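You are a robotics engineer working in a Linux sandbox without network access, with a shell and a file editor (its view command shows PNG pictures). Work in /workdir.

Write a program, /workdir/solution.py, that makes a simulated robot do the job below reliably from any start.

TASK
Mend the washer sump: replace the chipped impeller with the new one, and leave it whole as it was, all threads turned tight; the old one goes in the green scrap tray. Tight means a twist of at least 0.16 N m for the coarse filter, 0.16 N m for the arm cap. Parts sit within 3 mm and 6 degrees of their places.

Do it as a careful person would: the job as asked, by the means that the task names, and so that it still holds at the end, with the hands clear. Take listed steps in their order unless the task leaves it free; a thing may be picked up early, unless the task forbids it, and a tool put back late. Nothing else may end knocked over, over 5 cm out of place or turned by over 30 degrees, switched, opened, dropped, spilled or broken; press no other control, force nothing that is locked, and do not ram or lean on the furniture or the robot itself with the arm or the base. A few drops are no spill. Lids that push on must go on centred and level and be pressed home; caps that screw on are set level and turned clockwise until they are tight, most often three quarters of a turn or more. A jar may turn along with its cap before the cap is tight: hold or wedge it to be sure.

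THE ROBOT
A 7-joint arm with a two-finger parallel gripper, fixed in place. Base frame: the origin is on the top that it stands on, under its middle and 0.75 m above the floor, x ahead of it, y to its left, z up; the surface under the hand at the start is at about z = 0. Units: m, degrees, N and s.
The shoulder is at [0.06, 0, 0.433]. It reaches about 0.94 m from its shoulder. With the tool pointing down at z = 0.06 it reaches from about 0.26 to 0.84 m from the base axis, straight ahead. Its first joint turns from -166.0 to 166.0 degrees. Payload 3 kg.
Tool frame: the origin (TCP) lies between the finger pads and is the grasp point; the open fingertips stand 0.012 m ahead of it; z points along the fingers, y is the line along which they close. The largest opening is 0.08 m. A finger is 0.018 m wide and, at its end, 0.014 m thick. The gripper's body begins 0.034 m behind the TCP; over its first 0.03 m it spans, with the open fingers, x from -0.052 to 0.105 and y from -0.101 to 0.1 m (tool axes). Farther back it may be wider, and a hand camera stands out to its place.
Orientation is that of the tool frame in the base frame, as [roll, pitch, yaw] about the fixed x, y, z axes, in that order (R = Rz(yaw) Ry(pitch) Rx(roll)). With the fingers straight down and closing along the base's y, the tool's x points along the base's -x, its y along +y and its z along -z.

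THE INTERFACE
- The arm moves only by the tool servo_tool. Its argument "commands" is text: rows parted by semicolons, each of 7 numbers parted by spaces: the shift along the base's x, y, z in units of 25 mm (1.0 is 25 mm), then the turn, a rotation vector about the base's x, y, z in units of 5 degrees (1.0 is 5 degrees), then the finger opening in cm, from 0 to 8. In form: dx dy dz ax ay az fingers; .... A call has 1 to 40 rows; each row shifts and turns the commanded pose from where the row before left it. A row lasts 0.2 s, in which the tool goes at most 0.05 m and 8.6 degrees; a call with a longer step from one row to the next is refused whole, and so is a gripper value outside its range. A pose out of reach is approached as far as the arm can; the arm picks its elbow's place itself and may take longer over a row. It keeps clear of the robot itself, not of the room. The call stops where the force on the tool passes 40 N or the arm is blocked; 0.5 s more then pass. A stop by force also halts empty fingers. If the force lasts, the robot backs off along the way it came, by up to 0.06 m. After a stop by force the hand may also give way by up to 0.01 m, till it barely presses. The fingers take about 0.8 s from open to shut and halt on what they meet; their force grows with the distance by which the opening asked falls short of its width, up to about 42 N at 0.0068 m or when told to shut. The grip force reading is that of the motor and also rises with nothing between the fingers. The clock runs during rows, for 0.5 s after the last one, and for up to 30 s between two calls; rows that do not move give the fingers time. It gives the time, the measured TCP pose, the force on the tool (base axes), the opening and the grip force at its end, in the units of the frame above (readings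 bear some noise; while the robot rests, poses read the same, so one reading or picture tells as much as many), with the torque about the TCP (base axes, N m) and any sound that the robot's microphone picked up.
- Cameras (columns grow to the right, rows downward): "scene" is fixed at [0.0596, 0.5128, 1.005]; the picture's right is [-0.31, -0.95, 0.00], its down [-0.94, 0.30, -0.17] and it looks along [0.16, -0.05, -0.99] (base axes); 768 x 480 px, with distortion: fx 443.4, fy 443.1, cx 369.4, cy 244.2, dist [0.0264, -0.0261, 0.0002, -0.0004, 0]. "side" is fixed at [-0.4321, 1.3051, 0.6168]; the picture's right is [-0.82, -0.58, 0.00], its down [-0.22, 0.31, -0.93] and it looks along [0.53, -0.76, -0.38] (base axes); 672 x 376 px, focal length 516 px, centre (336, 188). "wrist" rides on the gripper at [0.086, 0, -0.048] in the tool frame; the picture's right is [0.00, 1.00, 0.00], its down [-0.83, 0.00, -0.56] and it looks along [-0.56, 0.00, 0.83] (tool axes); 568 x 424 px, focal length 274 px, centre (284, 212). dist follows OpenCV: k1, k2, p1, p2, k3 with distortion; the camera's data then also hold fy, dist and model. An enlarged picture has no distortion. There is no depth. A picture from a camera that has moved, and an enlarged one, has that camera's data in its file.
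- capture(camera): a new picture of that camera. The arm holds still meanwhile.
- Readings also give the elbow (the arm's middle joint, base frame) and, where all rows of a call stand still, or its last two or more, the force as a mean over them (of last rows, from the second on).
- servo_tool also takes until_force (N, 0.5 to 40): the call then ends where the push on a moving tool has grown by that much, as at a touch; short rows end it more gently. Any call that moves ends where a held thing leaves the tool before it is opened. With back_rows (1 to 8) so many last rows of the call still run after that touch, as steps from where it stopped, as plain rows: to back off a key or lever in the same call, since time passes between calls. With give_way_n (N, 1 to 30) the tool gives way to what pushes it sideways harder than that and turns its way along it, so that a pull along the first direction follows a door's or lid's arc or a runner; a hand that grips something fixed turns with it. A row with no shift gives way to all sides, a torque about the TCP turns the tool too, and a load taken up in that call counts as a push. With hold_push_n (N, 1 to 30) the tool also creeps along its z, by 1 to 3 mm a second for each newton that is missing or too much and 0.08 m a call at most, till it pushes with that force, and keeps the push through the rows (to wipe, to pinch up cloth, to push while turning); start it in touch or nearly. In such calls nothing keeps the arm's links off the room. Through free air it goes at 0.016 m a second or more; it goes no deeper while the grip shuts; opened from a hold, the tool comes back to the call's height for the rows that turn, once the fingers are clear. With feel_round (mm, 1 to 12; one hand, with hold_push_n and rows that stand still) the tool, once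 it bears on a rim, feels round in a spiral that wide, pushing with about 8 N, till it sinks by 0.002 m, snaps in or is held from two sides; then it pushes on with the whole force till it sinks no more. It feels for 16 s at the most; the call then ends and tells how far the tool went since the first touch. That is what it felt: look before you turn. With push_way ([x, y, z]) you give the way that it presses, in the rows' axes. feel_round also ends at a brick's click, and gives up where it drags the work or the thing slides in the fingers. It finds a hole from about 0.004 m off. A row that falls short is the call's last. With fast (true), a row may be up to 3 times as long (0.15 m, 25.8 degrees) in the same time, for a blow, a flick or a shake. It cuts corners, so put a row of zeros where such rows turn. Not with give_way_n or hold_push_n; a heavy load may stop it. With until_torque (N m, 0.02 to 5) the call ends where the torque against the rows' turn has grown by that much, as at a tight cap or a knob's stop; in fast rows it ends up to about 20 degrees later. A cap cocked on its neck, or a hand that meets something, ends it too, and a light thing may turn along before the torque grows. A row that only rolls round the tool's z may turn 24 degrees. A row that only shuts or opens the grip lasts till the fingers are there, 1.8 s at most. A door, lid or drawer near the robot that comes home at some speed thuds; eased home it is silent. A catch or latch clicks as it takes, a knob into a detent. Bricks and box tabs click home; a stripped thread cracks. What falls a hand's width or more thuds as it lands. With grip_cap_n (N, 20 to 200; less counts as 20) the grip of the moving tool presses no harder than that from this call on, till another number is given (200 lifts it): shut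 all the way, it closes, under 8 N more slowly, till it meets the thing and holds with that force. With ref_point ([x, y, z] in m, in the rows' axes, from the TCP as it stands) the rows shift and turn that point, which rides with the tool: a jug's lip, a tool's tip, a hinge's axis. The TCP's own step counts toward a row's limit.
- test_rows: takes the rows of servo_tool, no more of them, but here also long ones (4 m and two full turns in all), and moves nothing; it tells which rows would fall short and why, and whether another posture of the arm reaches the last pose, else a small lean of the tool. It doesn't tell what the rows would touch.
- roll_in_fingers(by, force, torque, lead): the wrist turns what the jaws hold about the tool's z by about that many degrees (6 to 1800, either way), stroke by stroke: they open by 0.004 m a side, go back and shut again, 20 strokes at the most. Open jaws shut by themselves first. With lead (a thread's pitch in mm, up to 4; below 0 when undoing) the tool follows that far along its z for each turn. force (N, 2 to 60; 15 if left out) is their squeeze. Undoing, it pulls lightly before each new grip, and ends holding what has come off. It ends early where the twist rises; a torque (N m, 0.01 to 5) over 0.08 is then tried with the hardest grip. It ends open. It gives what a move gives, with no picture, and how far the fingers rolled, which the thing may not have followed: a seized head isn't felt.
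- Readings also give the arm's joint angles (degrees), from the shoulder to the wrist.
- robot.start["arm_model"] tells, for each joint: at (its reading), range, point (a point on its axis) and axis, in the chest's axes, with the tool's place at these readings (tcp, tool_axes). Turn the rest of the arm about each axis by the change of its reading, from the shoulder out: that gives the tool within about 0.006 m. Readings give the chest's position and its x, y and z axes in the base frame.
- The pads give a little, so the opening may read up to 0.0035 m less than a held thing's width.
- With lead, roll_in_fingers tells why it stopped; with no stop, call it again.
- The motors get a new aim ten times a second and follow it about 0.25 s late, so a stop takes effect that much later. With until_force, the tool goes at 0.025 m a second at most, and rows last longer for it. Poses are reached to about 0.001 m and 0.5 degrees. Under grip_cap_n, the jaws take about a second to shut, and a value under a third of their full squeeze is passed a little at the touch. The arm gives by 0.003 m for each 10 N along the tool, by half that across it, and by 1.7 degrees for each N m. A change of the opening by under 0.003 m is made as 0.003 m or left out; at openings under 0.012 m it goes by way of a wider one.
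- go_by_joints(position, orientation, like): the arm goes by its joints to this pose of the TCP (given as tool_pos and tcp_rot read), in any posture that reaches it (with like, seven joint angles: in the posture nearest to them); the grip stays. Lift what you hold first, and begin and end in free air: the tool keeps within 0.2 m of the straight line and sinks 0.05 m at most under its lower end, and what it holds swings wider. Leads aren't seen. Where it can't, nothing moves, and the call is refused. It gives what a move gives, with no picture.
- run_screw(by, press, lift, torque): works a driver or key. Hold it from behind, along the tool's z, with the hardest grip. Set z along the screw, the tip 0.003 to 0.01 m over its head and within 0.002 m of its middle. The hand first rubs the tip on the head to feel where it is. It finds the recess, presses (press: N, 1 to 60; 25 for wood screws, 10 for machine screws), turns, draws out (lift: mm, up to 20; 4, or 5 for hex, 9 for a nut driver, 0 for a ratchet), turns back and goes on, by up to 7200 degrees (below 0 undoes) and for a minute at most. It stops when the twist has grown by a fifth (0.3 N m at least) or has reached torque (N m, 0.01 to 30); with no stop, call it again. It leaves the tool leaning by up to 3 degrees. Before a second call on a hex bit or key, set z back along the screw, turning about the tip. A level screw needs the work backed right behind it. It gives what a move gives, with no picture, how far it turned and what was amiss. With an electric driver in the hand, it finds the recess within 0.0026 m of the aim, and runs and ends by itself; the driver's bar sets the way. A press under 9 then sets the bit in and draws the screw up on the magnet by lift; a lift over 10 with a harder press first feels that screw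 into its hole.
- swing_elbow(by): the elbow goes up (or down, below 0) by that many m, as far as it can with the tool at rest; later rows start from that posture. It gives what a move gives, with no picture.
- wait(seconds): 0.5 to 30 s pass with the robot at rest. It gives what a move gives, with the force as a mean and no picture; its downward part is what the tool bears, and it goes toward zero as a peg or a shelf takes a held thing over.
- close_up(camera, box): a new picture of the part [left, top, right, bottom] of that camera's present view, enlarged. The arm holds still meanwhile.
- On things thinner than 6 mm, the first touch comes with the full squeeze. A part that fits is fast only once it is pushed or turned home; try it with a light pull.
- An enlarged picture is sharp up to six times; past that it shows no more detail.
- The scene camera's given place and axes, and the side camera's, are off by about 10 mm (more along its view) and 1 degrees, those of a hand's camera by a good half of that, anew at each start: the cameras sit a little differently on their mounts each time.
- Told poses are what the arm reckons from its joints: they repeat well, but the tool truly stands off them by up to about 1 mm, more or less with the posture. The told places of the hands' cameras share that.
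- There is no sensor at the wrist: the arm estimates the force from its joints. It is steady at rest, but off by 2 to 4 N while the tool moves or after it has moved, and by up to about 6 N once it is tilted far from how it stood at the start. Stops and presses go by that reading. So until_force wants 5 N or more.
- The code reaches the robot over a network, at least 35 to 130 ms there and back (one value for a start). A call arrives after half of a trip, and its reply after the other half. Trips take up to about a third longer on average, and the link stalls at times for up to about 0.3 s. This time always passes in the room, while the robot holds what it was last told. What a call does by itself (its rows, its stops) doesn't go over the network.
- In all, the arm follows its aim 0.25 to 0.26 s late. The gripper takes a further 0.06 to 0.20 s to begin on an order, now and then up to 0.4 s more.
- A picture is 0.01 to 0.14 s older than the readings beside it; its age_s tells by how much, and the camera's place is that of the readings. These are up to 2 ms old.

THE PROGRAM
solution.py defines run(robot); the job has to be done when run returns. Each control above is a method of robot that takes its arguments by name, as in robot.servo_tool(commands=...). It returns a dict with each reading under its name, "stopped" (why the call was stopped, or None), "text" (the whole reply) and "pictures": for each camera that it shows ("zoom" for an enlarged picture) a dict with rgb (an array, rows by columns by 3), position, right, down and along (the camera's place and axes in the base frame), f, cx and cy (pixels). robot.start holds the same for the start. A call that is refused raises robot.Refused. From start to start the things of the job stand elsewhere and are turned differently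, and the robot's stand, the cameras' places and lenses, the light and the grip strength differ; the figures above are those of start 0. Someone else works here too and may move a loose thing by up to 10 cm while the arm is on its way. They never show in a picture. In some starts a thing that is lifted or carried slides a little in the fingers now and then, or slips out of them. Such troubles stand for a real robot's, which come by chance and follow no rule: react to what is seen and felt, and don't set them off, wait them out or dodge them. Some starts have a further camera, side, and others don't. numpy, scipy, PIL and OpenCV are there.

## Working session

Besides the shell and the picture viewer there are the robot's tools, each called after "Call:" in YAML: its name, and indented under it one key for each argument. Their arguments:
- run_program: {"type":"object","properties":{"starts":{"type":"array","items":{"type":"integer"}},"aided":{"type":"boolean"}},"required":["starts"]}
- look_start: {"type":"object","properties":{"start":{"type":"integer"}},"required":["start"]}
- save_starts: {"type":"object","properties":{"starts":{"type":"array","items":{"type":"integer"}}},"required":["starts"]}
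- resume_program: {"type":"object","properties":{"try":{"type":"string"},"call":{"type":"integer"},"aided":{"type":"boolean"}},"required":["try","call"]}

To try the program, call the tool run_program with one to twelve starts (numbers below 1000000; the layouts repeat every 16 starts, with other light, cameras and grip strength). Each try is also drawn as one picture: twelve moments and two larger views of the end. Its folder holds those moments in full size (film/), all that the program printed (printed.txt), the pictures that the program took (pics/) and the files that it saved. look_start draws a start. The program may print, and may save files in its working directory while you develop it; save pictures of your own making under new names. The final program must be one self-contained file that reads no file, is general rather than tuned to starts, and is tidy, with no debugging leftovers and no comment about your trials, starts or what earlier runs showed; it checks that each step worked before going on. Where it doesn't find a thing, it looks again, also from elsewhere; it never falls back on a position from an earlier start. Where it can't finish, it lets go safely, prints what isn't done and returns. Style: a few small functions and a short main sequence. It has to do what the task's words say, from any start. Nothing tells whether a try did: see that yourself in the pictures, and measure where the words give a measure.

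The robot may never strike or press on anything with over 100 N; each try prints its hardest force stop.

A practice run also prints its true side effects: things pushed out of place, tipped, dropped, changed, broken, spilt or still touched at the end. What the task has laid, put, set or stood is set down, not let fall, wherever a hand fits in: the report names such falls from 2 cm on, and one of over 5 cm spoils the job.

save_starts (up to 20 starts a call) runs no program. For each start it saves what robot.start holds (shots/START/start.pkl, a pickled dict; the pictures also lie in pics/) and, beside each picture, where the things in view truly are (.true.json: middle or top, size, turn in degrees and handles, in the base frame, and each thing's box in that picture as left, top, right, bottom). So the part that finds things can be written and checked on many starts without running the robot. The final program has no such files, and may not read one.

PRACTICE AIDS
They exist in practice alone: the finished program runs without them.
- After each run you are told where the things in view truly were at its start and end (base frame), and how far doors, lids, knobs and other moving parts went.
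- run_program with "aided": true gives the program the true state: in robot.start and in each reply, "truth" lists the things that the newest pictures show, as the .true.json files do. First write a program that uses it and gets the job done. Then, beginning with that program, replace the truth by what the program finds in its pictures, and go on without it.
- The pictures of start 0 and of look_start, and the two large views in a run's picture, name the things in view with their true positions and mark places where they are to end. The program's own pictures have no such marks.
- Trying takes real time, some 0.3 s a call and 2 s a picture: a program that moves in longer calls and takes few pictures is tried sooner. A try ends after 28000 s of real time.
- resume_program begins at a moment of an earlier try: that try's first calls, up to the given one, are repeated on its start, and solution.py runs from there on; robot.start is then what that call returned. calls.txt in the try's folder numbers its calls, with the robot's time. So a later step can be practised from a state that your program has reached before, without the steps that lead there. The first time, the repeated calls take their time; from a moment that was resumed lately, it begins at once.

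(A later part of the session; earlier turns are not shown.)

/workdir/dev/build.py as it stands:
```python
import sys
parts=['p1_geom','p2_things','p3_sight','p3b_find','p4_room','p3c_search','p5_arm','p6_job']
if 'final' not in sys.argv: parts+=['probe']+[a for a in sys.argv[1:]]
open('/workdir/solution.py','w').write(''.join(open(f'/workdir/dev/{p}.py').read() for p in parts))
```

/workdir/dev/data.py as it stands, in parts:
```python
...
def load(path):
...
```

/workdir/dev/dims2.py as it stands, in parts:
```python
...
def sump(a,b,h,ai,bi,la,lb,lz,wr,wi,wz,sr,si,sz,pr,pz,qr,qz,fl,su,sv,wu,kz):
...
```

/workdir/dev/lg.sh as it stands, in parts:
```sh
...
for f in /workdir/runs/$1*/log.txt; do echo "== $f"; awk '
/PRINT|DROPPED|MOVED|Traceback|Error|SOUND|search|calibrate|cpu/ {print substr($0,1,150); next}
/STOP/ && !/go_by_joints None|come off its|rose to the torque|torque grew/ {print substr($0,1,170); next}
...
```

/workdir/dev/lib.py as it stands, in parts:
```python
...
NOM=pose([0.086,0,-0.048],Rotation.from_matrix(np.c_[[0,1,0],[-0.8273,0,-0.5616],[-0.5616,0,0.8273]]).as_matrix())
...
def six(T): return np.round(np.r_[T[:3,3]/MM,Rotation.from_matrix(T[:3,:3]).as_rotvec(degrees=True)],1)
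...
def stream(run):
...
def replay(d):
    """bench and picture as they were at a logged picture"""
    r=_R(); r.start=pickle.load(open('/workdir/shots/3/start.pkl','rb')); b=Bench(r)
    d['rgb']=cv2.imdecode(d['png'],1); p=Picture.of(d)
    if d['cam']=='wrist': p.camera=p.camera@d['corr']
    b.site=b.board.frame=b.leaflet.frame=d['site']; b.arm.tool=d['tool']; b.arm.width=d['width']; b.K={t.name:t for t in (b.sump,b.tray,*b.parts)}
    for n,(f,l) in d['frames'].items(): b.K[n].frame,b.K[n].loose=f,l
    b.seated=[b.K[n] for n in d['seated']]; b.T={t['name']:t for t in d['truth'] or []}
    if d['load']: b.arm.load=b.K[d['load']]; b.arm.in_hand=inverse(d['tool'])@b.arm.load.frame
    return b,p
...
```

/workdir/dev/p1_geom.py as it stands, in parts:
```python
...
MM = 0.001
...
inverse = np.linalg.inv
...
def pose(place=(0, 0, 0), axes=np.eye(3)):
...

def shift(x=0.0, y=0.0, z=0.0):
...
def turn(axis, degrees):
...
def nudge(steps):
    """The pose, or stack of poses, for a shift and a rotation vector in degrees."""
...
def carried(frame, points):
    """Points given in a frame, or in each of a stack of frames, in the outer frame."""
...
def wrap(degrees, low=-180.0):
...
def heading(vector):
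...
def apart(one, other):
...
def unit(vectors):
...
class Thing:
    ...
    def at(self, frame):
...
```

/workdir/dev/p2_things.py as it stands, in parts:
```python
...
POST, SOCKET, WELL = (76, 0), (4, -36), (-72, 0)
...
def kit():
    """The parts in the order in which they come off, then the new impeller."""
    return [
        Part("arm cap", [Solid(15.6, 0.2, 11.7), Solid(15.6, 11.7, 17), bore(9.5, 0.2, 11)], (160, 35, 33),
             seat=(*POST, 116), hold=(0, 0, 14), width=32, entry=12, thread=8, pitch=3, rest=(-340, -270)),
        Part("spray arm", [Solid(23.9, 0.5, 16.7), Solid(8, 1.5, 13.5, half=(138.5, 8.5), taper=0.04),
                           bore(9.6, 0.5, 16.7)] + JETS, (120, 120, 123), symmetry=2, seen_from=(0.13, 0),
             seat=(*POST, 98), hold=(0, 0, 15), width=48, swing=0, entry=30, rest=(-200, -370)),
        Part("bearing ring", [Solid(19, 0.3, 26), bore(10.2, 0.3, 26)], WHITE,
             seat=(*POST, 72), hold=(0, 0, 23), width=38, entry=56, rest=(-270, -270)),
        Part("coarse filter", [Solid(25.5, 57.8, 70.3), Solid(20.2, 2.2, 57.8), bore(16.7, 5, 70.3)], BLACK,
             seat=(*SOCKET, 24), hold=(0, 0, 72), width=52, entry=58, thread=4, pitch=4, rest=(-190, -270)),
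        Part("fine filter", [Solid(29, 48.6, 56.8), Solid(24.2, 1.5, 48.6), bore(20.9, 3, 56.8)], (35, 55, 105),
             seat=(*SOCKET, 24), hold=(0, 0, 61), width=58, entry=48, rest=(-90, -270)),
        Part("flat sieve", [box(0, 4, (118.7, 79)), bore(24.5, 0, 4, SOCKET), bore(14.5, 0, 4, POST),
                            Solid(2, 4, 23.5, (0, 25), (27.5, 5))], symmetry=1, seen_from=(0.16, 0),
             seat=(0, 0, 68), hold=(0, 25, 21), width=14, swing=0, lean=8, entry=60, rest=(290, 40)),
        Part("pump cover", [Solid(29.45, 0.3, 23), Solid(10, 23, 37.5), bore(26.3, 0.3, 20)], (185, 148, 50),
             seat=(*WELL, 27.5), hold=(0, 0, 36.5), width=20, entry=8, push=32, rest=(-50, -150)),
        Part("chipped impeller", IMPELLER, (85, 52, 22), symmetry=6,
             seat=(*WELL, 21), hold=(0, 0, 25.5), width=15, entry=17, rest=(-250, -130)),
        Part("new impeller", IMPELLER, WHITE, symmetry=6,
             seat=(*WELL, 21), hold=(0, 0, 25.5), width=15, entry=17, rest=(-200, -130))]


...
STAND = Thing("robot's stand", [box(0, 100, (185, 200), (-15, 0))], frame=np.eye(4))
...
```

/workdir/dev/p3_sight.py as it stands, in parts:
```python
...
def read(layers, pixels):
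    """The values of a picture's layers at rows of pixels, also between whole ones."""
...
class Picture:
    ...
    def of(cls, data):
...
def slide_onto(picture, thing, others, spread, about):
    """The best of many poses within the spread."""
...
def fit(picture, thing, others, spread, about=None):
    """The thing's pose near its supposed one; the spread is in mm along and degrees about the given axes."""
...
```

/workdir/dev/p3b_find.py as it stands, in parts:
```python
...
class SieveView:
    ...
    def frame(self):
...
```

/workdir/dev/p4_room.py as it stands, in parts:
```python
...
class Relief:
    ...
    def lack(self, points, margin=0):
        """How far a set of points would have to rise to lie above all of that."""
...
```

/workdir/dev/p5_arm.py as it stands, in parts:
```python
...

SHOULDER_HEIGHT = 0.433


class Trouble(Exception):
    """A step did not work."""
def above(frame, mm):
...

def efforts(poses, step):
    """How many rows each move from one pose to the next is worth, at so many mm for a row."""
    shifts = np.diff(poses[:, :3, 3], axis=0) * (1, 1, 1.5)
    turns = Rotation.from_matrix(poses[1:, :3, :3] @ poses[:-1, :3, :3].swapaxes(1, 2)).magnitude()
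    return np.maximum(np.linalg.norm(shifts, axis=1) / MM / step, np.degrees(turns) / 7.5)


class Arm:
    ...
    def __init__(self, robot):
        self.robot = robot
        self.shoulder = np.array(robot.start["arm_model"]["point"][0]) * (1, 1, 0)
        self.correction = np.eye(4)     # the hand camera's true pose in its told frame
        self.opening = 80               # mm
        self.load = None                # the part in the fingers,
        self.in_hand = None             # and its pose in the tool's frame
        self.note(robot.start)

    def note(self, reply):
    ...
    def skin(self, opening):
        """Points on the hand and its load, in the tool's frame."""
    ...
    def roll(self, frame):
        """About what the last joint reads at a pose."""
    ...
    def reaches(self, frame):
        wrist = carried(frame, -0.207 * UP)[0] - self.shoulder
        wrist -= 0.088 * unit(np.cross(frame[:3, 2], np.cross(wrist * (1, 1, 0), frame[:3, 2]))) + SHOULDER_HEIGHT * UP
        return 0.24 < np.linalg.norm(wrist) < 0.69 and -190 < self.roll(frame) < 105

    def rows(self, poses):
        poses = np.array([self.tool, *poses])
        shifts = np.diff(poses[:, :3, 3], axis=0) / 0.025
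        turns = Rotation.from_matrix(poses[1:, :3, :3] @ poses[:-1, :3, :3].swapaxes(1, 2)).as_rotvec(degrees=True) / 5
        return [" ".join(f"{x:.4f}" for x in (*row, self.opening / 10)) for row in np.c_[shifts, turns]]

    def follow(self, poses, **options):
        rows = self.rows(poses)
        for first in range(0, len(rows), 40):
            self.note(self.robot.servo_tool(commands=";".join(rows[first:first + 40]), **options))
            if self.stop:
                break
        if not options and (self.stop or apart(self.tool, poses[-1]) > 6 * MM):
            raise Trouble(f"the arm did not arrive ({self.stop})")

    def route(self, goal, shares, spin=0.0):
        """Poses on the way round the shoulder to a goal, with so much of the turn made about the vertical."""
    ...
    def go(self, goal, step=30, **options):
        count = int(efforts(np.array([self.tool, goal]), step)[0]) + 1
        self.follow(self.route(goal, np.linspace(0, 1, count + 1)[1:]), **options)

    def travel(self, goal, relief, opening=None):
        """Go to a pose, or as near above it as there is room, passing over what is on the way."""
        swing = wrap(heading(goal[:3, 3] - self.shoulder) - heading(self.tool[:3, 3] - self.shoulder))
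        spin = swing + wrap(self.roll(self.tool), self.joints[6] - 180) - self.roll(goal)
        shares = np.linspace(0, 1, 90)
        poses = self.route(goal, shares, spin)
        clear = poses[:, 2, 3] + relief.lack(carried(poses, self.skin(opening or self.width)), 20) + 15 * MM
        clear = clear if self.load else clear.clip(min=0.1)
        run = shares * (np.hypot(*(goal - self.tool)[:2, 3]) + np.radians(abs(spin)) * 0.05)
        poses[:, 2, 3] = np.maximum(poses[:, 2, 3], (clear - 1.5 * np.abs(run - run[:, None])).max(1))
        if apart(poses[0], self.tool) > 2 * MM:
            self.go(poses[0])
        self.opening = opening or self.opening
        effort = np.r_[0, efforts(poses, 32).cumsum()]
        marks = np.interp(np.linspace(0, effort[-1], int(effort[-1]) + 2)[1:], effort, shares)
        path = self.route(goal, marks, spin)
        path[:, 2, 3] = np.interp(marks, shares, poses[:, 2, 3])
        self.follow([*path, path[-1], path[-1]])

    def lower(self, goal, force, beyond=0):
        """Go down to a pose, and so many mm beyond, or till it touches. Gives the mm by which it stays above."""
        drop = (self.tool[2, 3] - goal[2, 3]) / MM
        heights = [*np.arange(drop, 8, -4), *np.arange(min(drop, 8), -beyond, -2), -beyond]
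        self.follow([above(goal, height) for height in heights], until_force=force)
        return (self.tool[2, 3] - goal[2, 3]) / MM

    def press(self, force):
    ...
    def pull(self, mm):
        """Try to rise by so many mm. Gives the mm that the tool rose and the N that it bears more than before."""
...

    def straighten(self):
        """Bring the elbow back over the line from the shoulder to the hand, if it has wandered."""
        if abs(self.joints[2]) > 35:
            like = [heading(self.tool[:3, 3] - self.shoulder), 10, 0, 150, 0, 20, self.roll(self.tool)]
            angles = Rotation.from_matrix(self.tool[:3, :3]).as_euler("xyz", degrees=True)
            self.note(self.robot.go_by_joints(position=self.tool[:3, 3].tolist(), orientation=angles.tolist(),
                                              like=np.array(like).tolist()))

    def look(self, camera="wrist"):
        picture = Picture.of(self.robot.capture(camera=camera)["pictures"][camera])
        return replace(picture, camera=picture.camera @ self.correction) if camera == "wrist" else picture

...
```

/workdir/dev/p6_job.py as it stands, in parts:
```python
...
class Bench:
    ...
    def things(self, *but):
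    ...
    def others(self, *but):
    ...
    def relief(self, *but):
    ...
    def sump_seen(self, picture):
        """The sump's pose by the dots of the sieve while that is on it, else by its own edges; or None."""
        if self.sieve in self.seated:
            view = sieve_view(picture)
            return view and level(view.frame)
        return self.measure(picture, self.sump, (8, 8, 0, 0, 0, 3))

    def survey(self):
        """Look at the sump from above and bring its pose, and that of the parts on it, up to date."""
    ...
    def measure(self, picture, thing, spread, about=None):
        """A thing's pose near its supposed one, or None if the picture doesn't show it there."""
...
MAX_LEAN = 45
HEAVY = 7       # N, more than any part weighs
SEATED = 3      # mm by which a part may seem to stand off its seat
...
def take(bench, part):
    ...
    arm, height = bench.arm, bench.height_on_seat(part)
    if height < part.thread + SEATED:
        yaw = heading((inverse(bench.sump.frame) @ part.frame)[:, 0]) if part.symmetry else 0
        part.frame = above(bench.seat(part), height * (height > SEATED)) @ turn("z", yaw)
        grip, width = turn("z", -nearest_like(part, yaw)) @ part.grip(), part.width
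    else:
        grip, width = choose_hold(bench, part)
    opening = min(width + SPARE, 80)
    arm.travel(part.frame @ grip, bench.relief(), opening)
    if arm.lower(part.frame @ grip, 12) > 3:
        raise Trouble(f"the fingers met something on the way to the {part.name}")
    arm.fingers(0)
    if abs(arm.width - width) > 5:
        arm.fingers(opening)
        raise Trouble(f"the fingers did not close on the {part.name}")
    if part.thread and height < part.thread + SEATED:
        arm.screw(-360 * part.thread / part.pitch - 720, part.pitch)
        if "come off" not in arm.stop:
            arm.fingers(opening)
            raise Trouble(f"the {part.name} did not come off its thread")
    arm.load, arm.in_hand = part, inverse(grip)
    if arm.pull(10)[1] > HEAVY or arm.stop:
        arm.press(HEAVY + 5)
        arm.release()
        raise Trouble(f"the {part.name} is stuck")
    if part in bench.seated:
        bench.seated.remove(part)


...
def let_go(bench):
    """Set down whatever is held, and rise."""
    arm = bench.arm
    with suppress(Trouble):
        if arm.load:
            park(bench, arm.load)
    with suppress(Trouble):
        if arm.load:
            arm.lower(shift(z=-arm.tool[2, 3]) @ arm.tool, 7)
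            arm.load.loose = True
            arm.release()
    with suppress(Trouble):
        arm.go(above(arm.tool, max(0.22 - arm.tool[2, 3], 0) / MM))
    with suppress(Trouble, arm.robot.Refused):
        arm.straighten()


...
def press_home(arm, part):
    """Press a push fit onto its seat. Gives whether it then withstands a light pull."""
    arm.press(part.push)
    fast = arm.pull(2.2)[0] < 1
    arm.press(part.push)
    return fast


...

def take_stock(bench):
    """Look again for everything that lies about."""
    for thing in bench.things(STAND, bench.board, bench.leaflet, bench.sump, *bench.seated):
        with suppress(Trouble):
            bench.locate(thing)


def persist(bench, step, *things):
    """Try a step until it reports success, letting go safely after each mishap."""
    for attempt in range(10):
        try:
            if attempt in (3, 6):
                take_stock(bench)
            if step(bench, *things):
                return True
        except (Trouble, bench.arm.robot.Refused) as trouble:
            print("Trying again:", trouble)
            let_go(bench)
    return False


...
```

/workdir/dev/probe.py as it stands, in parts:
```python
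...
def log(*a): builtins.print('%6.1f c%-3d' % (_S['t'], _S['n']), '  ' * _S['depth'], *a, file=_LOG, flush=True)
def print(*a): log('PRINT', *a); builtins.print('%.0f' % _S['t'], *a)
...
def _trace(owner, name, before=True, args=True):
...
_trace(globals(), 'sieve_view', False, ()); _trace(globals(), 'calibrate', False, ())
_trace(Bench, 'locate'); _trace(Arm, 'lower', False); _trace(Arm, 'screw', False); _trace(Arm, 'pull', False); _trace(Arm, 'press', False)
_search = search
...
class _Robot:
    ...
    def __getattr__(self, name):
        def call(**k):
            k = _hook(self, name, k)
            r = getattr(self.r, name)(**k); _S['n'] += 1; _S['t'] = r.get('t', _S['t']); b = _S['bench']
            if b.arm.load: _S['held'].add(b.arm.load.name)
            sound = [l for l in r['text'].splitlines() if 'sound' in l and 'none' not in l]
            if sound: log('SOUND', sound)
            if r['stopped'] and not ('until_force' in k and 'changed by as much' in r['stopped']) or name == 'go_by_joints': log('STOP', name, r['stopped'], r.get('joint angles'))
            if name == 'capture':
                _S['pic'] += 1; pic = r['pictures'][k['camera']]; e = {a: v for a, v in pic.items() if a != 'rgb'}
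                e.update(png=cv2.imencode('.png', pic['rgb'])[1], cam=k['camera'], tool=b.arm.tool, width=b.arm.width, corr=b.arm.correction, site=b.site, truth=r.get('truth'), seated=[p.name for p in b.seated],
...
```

```bash
cd /workdir/dev; cat > t16.py <<'E'
from lib import *
s=pickle.load(open('/workdir/shots/3/start.pkl','rb')); M=s['arm_model']
def fk(q):
    T=np.eye(4); P=[]
    for p,a,d in zip(M['point'],M['axis'],np.subtract(q,M['at'])):
        P.append(carried(T,np.array(p))[0]); T=T@shift(*p)@nudge([0,0,0,*unit(np.array(a))*d])@shift(*-np.array(p))
    return T@pose(M['tcp'],np.array(M['tool_axes']).T),P
for j4 in (6,20,27,40,60,100,140,150,160,165,168,170,174):
    T,P=fk([0,0,0,j4,0,0,0]); print(j4,np.linalg.norm(P[4]-P[1]).round(3))
T,P=fk([0]*7); print(T.round(3)); print(np.round(P,3))
for st in (0,1,5,9):
    s=pickle.load(open(f'/workdir/shots/{st}/start.pkl','rb')); M=s['arm_model']; T,P=fk([0]*7); print(st,T[:3,3].round(4),P[0],s['chest position'], s['chest axes'][0])
E
python3 t16.py; grep -h "TEST" ../runs/024_start10/log.txt | cut -c1-900
```

```text
6 0.708
20 0.718
27 0.719
40 0.715
60 0.69
100 0.579
140 0.4
150 0.347
160 0.292
165 0.264
168 0.247
170 0.235
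174 0.213
[[ 1.     0.     0.    -0.028]
 [-0.     1.     0.     0.   ]
 [-0.    -0.     1.     0.907]
 [ 0.     0.     0.     1.   ]]
[[ 0.06   0.     0.   ]
 [ 0.06   0.     0.   ]
 [ 0.06  -0.     0.316]
 [ 0.143 -0.     0.316]
 [ 0.06   0.     0.7  ]
 [ 0.06   0.     0.7  ]
 [-0.028  0.     0.807]]
0 [-0.0279  0.0001  0.9069] [0.06 0.   0.  ] [-0.0001, 0.0001, 0.433] [1.0, 0.0004, 0.0]
1 [-0.0281  0.0001  0.907 ] [0.06 0.   0.  ] [-0.0, 0.0001, 0.4329] [1.0, 0.0004, 0.0]
5 [-0.028 -0.     0.907] [0.06 0.   0.  ] [0.0001, 0.0001, 0.4329] [1.0, 0.0004, 0.0]
9 [-0.0281 -0.0001  0.9069] [0.06 0.   0.  ] [0.0, 0.0001, 0.433] [1.0, -0.0002, 0.0]
   0.0 c0    TEST {'stopped': None, 'text': 'would fall short: row 3 (row 3: the arm is stretched; short by 0.624 m and 0.0 degrees; no clear posture reaches the last pose from here)', 'would fall short': 'row 3 (row 3: the arm is stretched; short by 0.624 m and 0.0 degrees; no clear posture reaches the last pose from here)', 'truth': [{'name': 'new impeller', 'centre': [0.514, 0.309, 0.025], 'size': [0.04, 0.04, 0.025], 'yaw': 18.0, 'tilt': 0, 'foot_top_z': [0.012, 0.037]}, {'name': 'flat sieve', 'centre': [0.472, 0.019, 0.08], 'size': [0.237, 0.158, 0.024], 'yaw': -135.0, 'tilt': 0, 'foot_top_z': [0.068, 0.092]}, {'name': 'fine filter', 'centre': [0.443, 0.042, 0.053], 'size': [0.058, 0.058, 0.058], 'yaw': -135.0, 'tilt': 0, 'foot_top_z': [0.024, 0.082]}, {'name': 'bearing ring', 'centre': [0.418, -0.035, 0.085], 'size': [0.038, 0.038, 0.026], 'yaw': -135.0, 'tilt': 0, 'foot_top_z': [0
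   0.0 c0    TEST {'stopped': None, 'text': 'every row is in reach', 'every row is in reach': '', 'truth': [{'name': 'new impeller', 'centre': [0.514, 0.309, 0.025], 'size': [0.04, 0.04, 0.025], 'yaw': 18.0, 'tilt': 0, 'foot_top_z': [0.012, 0.037]}, {'name': 'flat sieve', 'centre': [0.472, 0.019, 0.08], 'size': [0.237, 0.158, 0.024], 'yaw': -135.0, 'tilt': 0, 'foot_top_z': [0.068, 0.092]}, {'name': 'fine filter', 'centre': [0.443, 0.042, 0.053], 'size': [0.058, 0.058, 0.058], 'yaw': -135.0, 'tilt': 0, 'foot_top_z': [0.024, 0.082]}, {'name': 'bearing ring', 'centre': [0.418, -0.035, 0.085], 'size': [0.038, 0.038, 0.026], 'yaw': -135.0, 'tilt': 0, 'foot_top_z': [0.072, 0.098]}, {'name': 'spray arm', 'centre': [0.418, -0.035, 0.107], 'size': [0.296, 0.048, 0.017], 'yaw': -135.0, 'tilt': 0, 'foot_top_z': [0.098, 0.115]}, {'name': 'coarse filter', 'centre': [0.443, 0.042, 0.06], 'size': [0.05
```

```bash
cd /workdir/dev; cat > ed.py <<'E'
def sub(f,a,b):
    s=open(f).read(); assert s.count(a)==1,(f,s.count(a),a); open(f,'w').write(s.replace(a,b))
def between(f,a,b,new):
    s=open(f).read(); i=s.index(a); j=s.index(b,i); open(f,'w').write(s[:i]+new+s[j:])
E
python3 - <<'E'
from ed import *
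f='p5_arm.py'
sub(f,"SHOULDER_HEIGHT = 0.433\n","SHOULDER_HEIGHT = 0.433\nALOFT = 0.38    # at this height the tool is clear of everything, however it swings\n")
sub(f,'''def efforts(poses, step):
    """How many rows each move from one pose to the next is worth, at so many mm for a row."""
    shifts = np.diff(poses[:, :3, 3], axis=0) * (1, 1, 1.5)
    turns = Rotation.from_matrix(poses[1:, :3, :3] @ poses[:-1, :3, :3].swapaxes(1, 2)).magnitude()
    return np.maximum(np.linalg.norm(shifts, axis=1) / MM / step, np.degrees(turns) / 7.5)
''','''def raised(frame, height):
    return shift(z=max(height - frame[2, 3], 0)) @ frame


def strides(poses):
    """The shifts in mm and the rotation vectors in degrees from each pose to the next."""
    poses = np.array(poses)
    turns = Rotation.from_matrix(poses[1:, :3, :3] @ poses[:-1, :3, :3].swapaxes(1, 2))
    return np.diff(poses[:, :3, 3], axis=0) / MM, turns.as_rotvec(degrees=True)


def efforts(poses, step):
    """How many rows each move from one pose to the next is worth, at so many mm for a row."""
    shifts, turns = strides(poses)
    return np.maximum(np.linalg.norm(shifts * (1, 1, 1.5), axis=1) / step, np.linalg.norm(turns, axis=1) / 7.5)
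''')
sub(f,"""        self.note(robot.start)
""","""        self.shunned = []               # poses that did not work
        self.note(robot.start)
""")
sub(f,"""        return 0.24 < np.linalg.norm(wrist) < 0.69 and -190 < self.roll(frame) < 105
""","""        return (0.255 < np.linalg.norm(wrist) < 0.69 and -190 < self.roll(frame) < 105
                and all(efforts([frame, other], 5)[0] > 1.9 for other in self.shunned))
""")
between(f,"    def rows(self, poses):","    def follow(",'''    def rows(self, poses):
        shifts, turns = strides([self.tool, *poses])
        return [" ".join(f"{x:.4f}" for x in (*row, self.opening / 10)) for row in np.c_[shifts / 25, turns / 5]]

    def can_follow(self, poses):
        rows = self.rows(poses[::-1][::len(poses) // 40 + 1][::-1])
        return "would fall short" not in self.robot.test_rows(commands=";".join(rows))

''')
sub(f,"efforts(np.array([self.tool, goal]), step)","efforts([self.tool, goal], step)")
between(f,"    def travel(self","    def lower(",'''    def jump(self, goal):
        """Go by the joints, to the plainest posture for a pose."""
        like = np.array([heading(goal[:3, 3] - self.shoulder), 10, 0, 150, 0, 20, self.roll(goal)])
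        angles = Rotation.from_matrix(goal[:3, :3]).as_euler("xyz", degrees=True)
        self.note(self.robot.go_by_joints(position=goal[:3, 3].tolist(), orientation=angles.tolist(), like=like.tolist()))

    def path(self, goal, relief, opening):
        """Poses that lead to a goal, or as near above it as there is room, over what is on the way."""
        swing = wrap(heading(goal[:3, 3] - self.shoulder) - heading(self.tool[:3, 3] - self.shoulder))
        spin = swing + wrap(self.roll(self.tool), self.joints[6] - 180) - self.roll(goal)
        shares = np.linspace(0, 1, 90)
        poses = self.route(goal, shares, spin)
        clear = poses[:, 2, 3] + relief.lack(carried(poses, self.skin(opening)), 20) + 15 * MM
        clear = clear if self.load else clear.clip(min=0.1)
        run = shares * (np.hypot(*(goal - self.tool)[:2, 3]) + np.radians(abs(spin)) * 0.05)
        poses[:, 2, 3] = np.maximum(poses[:, 2, 3], (clear - 1.5 * np.abs(run - run[:, None])).max(1))
        effort = np.r_[0, efforts(poses, 32).cumsum()]
        marks = np.interp(np.linspace(0, effort[-1], int(effort[-1]) + 2), effort, shares)
        path = self.route(goal, marks, spin)
        path[:, 2, 3] = np.interp(marks, shares, poses[:, 2, 3])
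        return path

    def travel(self, goal, relief, opening=None):
        """Follow the path to a goal; where the arm can't, go by the joints high above the bench."""
        path = self.path(goal, relief, opening or self.width)
        if not self.can_follow([*path, goal]):
            self.shunned.append(goal)
            self.rise(ALOFT)
            self.jump(raised(goal, ALOFT))
            path = self.path(goal, relief, opening or self.width)
            if not self.can_follow([*path, goal]):
                raise Trouble("a pose is out of reach")
            self.shunned.pop()
        if apart(path[0], self.tool) > 2 * MM:
            self.go(path[0])
        self.opening = opening or self.opening
        self.follow([*path[1:], path[-1], path[-1]])

    def rise(self, height):
        """Go straight up to a height, or as far as the arm can."""
        self.go(raised(self.tool, height), until_force=None)

''')
between(f,"    def straighten(self):","    def look(",'''    def straighten(self):
        """Bring the elbow back over the line from the shoulder to the hand, if it has wandered."""
        if abs(self.joints[2]) > 35:
            with suppress(self.robot.Refused):
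                self.jump(self.tool)

''')
# follow: explicit arrival check
sub(f,'''        if not options and (self.stop or apart(self.tool, poses[-1]) > 6 * MM):
            raise Trouble(f"the arm did not arrive ({self.stop})")
''','''        if not options and (self.stop or apart(self.tool, poses[-1]) > 6 * MM):
            raise Trouble(f"the arm did not arrive ({self.stop or 'out of reach'})")
''')
sub(f,'''        self.go(raised(self.tool, height), until_force=None)
''','''        with suppress(Trouble):
            self.go(raised(self.tool, height))
''')
E
grep -n "straighten\|above(arm.tool" p6_job.py
```

```text
42:            self.arm.straighten()
60:            arm.go(above(arm.tool, (start - arm.tool)[2, 3] / MM))
291:        arm.go(above(arm.tool, max(0.22 - arm.tool[2, 3], 0) / MM))
293:        arm.straighten()
328:        arm.go(above(arm.tool, part.entry + 6 - (arm.tool[2, 3] - tool[2, 3]) / MM), step=20)
```

```bash
cd /workdir/dev; python3 - <<'E'
from ed import *
f='p6_job.py'
sub(f,"            arm.go(above(arm.tool, (start - arm.tool)[2, 3] / MM))\n","            arm.rise(start[2, 3])\n")
sub(f,'''    with suppress(Trouble):
        arm.go(above(arm.tool, max(0.22 - arm.tool[2, 3], 0) / MM))
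    with suppress(Trouble, arm.robot.Refused):
        arm.straighten()
''','''    arm.rise(0.22)
    arm.straighten()
''')
sub(f,"        arm.go(above(arm.tool, part.entry + 6 - (arm.tool[2, 3] - tool[2, 3]) / MM), step=20)\n","        arm.go(raised(arm.tool, tool[2, 3] + (part.entry + 6) * MM), step=20)\n")
sub(f,'''    if arm.pull(10)[1] > HEAVY or arm.stop:
        arm.press(HEAVY + 5)
''','''    risen, weight = arm.pull(10)
    if risen < 8 or weight > HEAVY:
        arm.press(HEAVY + 3)
''')
sub(f,"HEAVY = 7 ","HEAVY = 9 ")
sub(f,'''    fast = arm.pull(2.2)[0] < 1
    arm.press(part.push)
    return fast
''','''    risen, weight = arm.pull(2.2)
    arm.press(part.push)
    return risen < 0.7 and weight > 3.5
''')
sub(f,'''    arm.travel(part.frame @ grip, bench.relief(), opening)
    if arm.lower(part.frame @ grip, 12) > 3:
''','''    arm.travel(part.frame @ grip, bench.relief(), opening)
    arm.shunned.append(part.frame @ grip)
    if arm.lower(part.frame @ grip, 12) > 3:
''')
sub(f,'''    if part in bench.seated:
        bench.seated.remove(part)
''','''    arm.shunned.pop()
    bench.seated = [other for other in bench.seated if other is not part]
''')
sub(f,'''            if attempt in (3, 6):
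                take_stock(bench)
''','''            if attempt and bench.site is not None:
                take_stock(bench, everything=attempt in (3, 6))
''')
sub(f,'''def take_stock(bench):
    """Look again for everything that lies about."""
    for thing in bench.things(STAND, bench.board, bench.leaflet, bench.sump, *bench.seated):
''','''def take_stock(bench, everything):
    """Look again at the sump, and if asked for all that lies about."""
    with suppress(Trouble):
        bench.survey()
    for thing in everything * bench.things(STAND, bench.board, bench.leaflet, bench.sump, *bench.seated):
''')
sub(f,'''        return self.measure(picture, self.sump, (8, 8, 0, 0, 0, 3))
''','''        frame = self.measure(picture, self.sump, (8, 8, 0, 0, 0, 3))
        if frame is None:
            shifts = range(-100, 101, 25)
            guesses = [self.sump.at(self.sump.frame @ shift(u * MM, v * MM) @ turn("z", yaw))
                       for u, v, yaw in product(shifts, shifts, (-30, -15, 0, 15, 30))]
            best = max((slide_onto(picture, guess, [], np.array((15, 15, 0, 0, 0, 9)), guess.frame) for guess in guesses),
                       key=lambda found: found.quality)
            frame = self.measure(picture, best.thing, (4, 4, 0, 0, 0, 2))
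        return frame
''')
sub('p2_things.py',"seat=(*WELL, 27.5)","seat=(*WELL, 27)")
sub('p2_things.py',"hold=(0, 0, 36.5)","hold=(0, 0, 37)")
sub('p2_things.py',"rest=(290, 40)","rest=(310, 90)")
sub('probe.py',"_trace(Arm, 'press', False)","_trace(Arm, 'press', False); _trace(Arm, 'jump', False)")
sub('probe.py',"            sound = [","            if name == 'test_rows' and 'would fall short' in r: log('SHORT', r['would fall short'])\n            sound = [")
E
sed -i 's/DROPPED|MOVED/DROPPED|SHORT|MOVED/' lg.sh
cat > t17.py <<'E'
from lib import *
import json
D=stream('035_start106'); d=[x for x in D if 'flat sieve' not in x['seated'] and not x['load']][0]
b,p=replay(d)
for n in ('121','131','133'):
    j=json.load(open(f'/workdir/runs/025_start106/pics/{n}_wrist.json')); j['rgb']=cv2.imread(f'/workdir/runs/025_start106/pics/{n}_wrist.png')[:,:,::-1].copy()
    p=Picture.of(j); b.arm.tool=p.camera@inverse(NOM); p.camera=p.camera@d['corr']; t=time.time()
    fr=b.sump_seen(p); print(n,None if fr is None else six(fr),time.time()-t, None if fr is None else fit(p,b.sump.at(fr),b.others(b.sump),(1,1,0,0,0,1)).quality)
E
python3 t17.py
```

```text
121 [ 471.4   19.9    1.3   -0.    -0.  -134.8] 0.5912799835205078 0.2898821533643025
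131 [ 396.6   86.1    1.3   -0.     0.  -100.2] 13.816155433654785 0.3122884725344377
133 [ 396.3   86.8    1.3   -0.     0.  -100.2] 11.98950743675232 0.26475743728385437
```

```bash
cd /workdir/dev; python3 build.py
```

```text
(no output)
```

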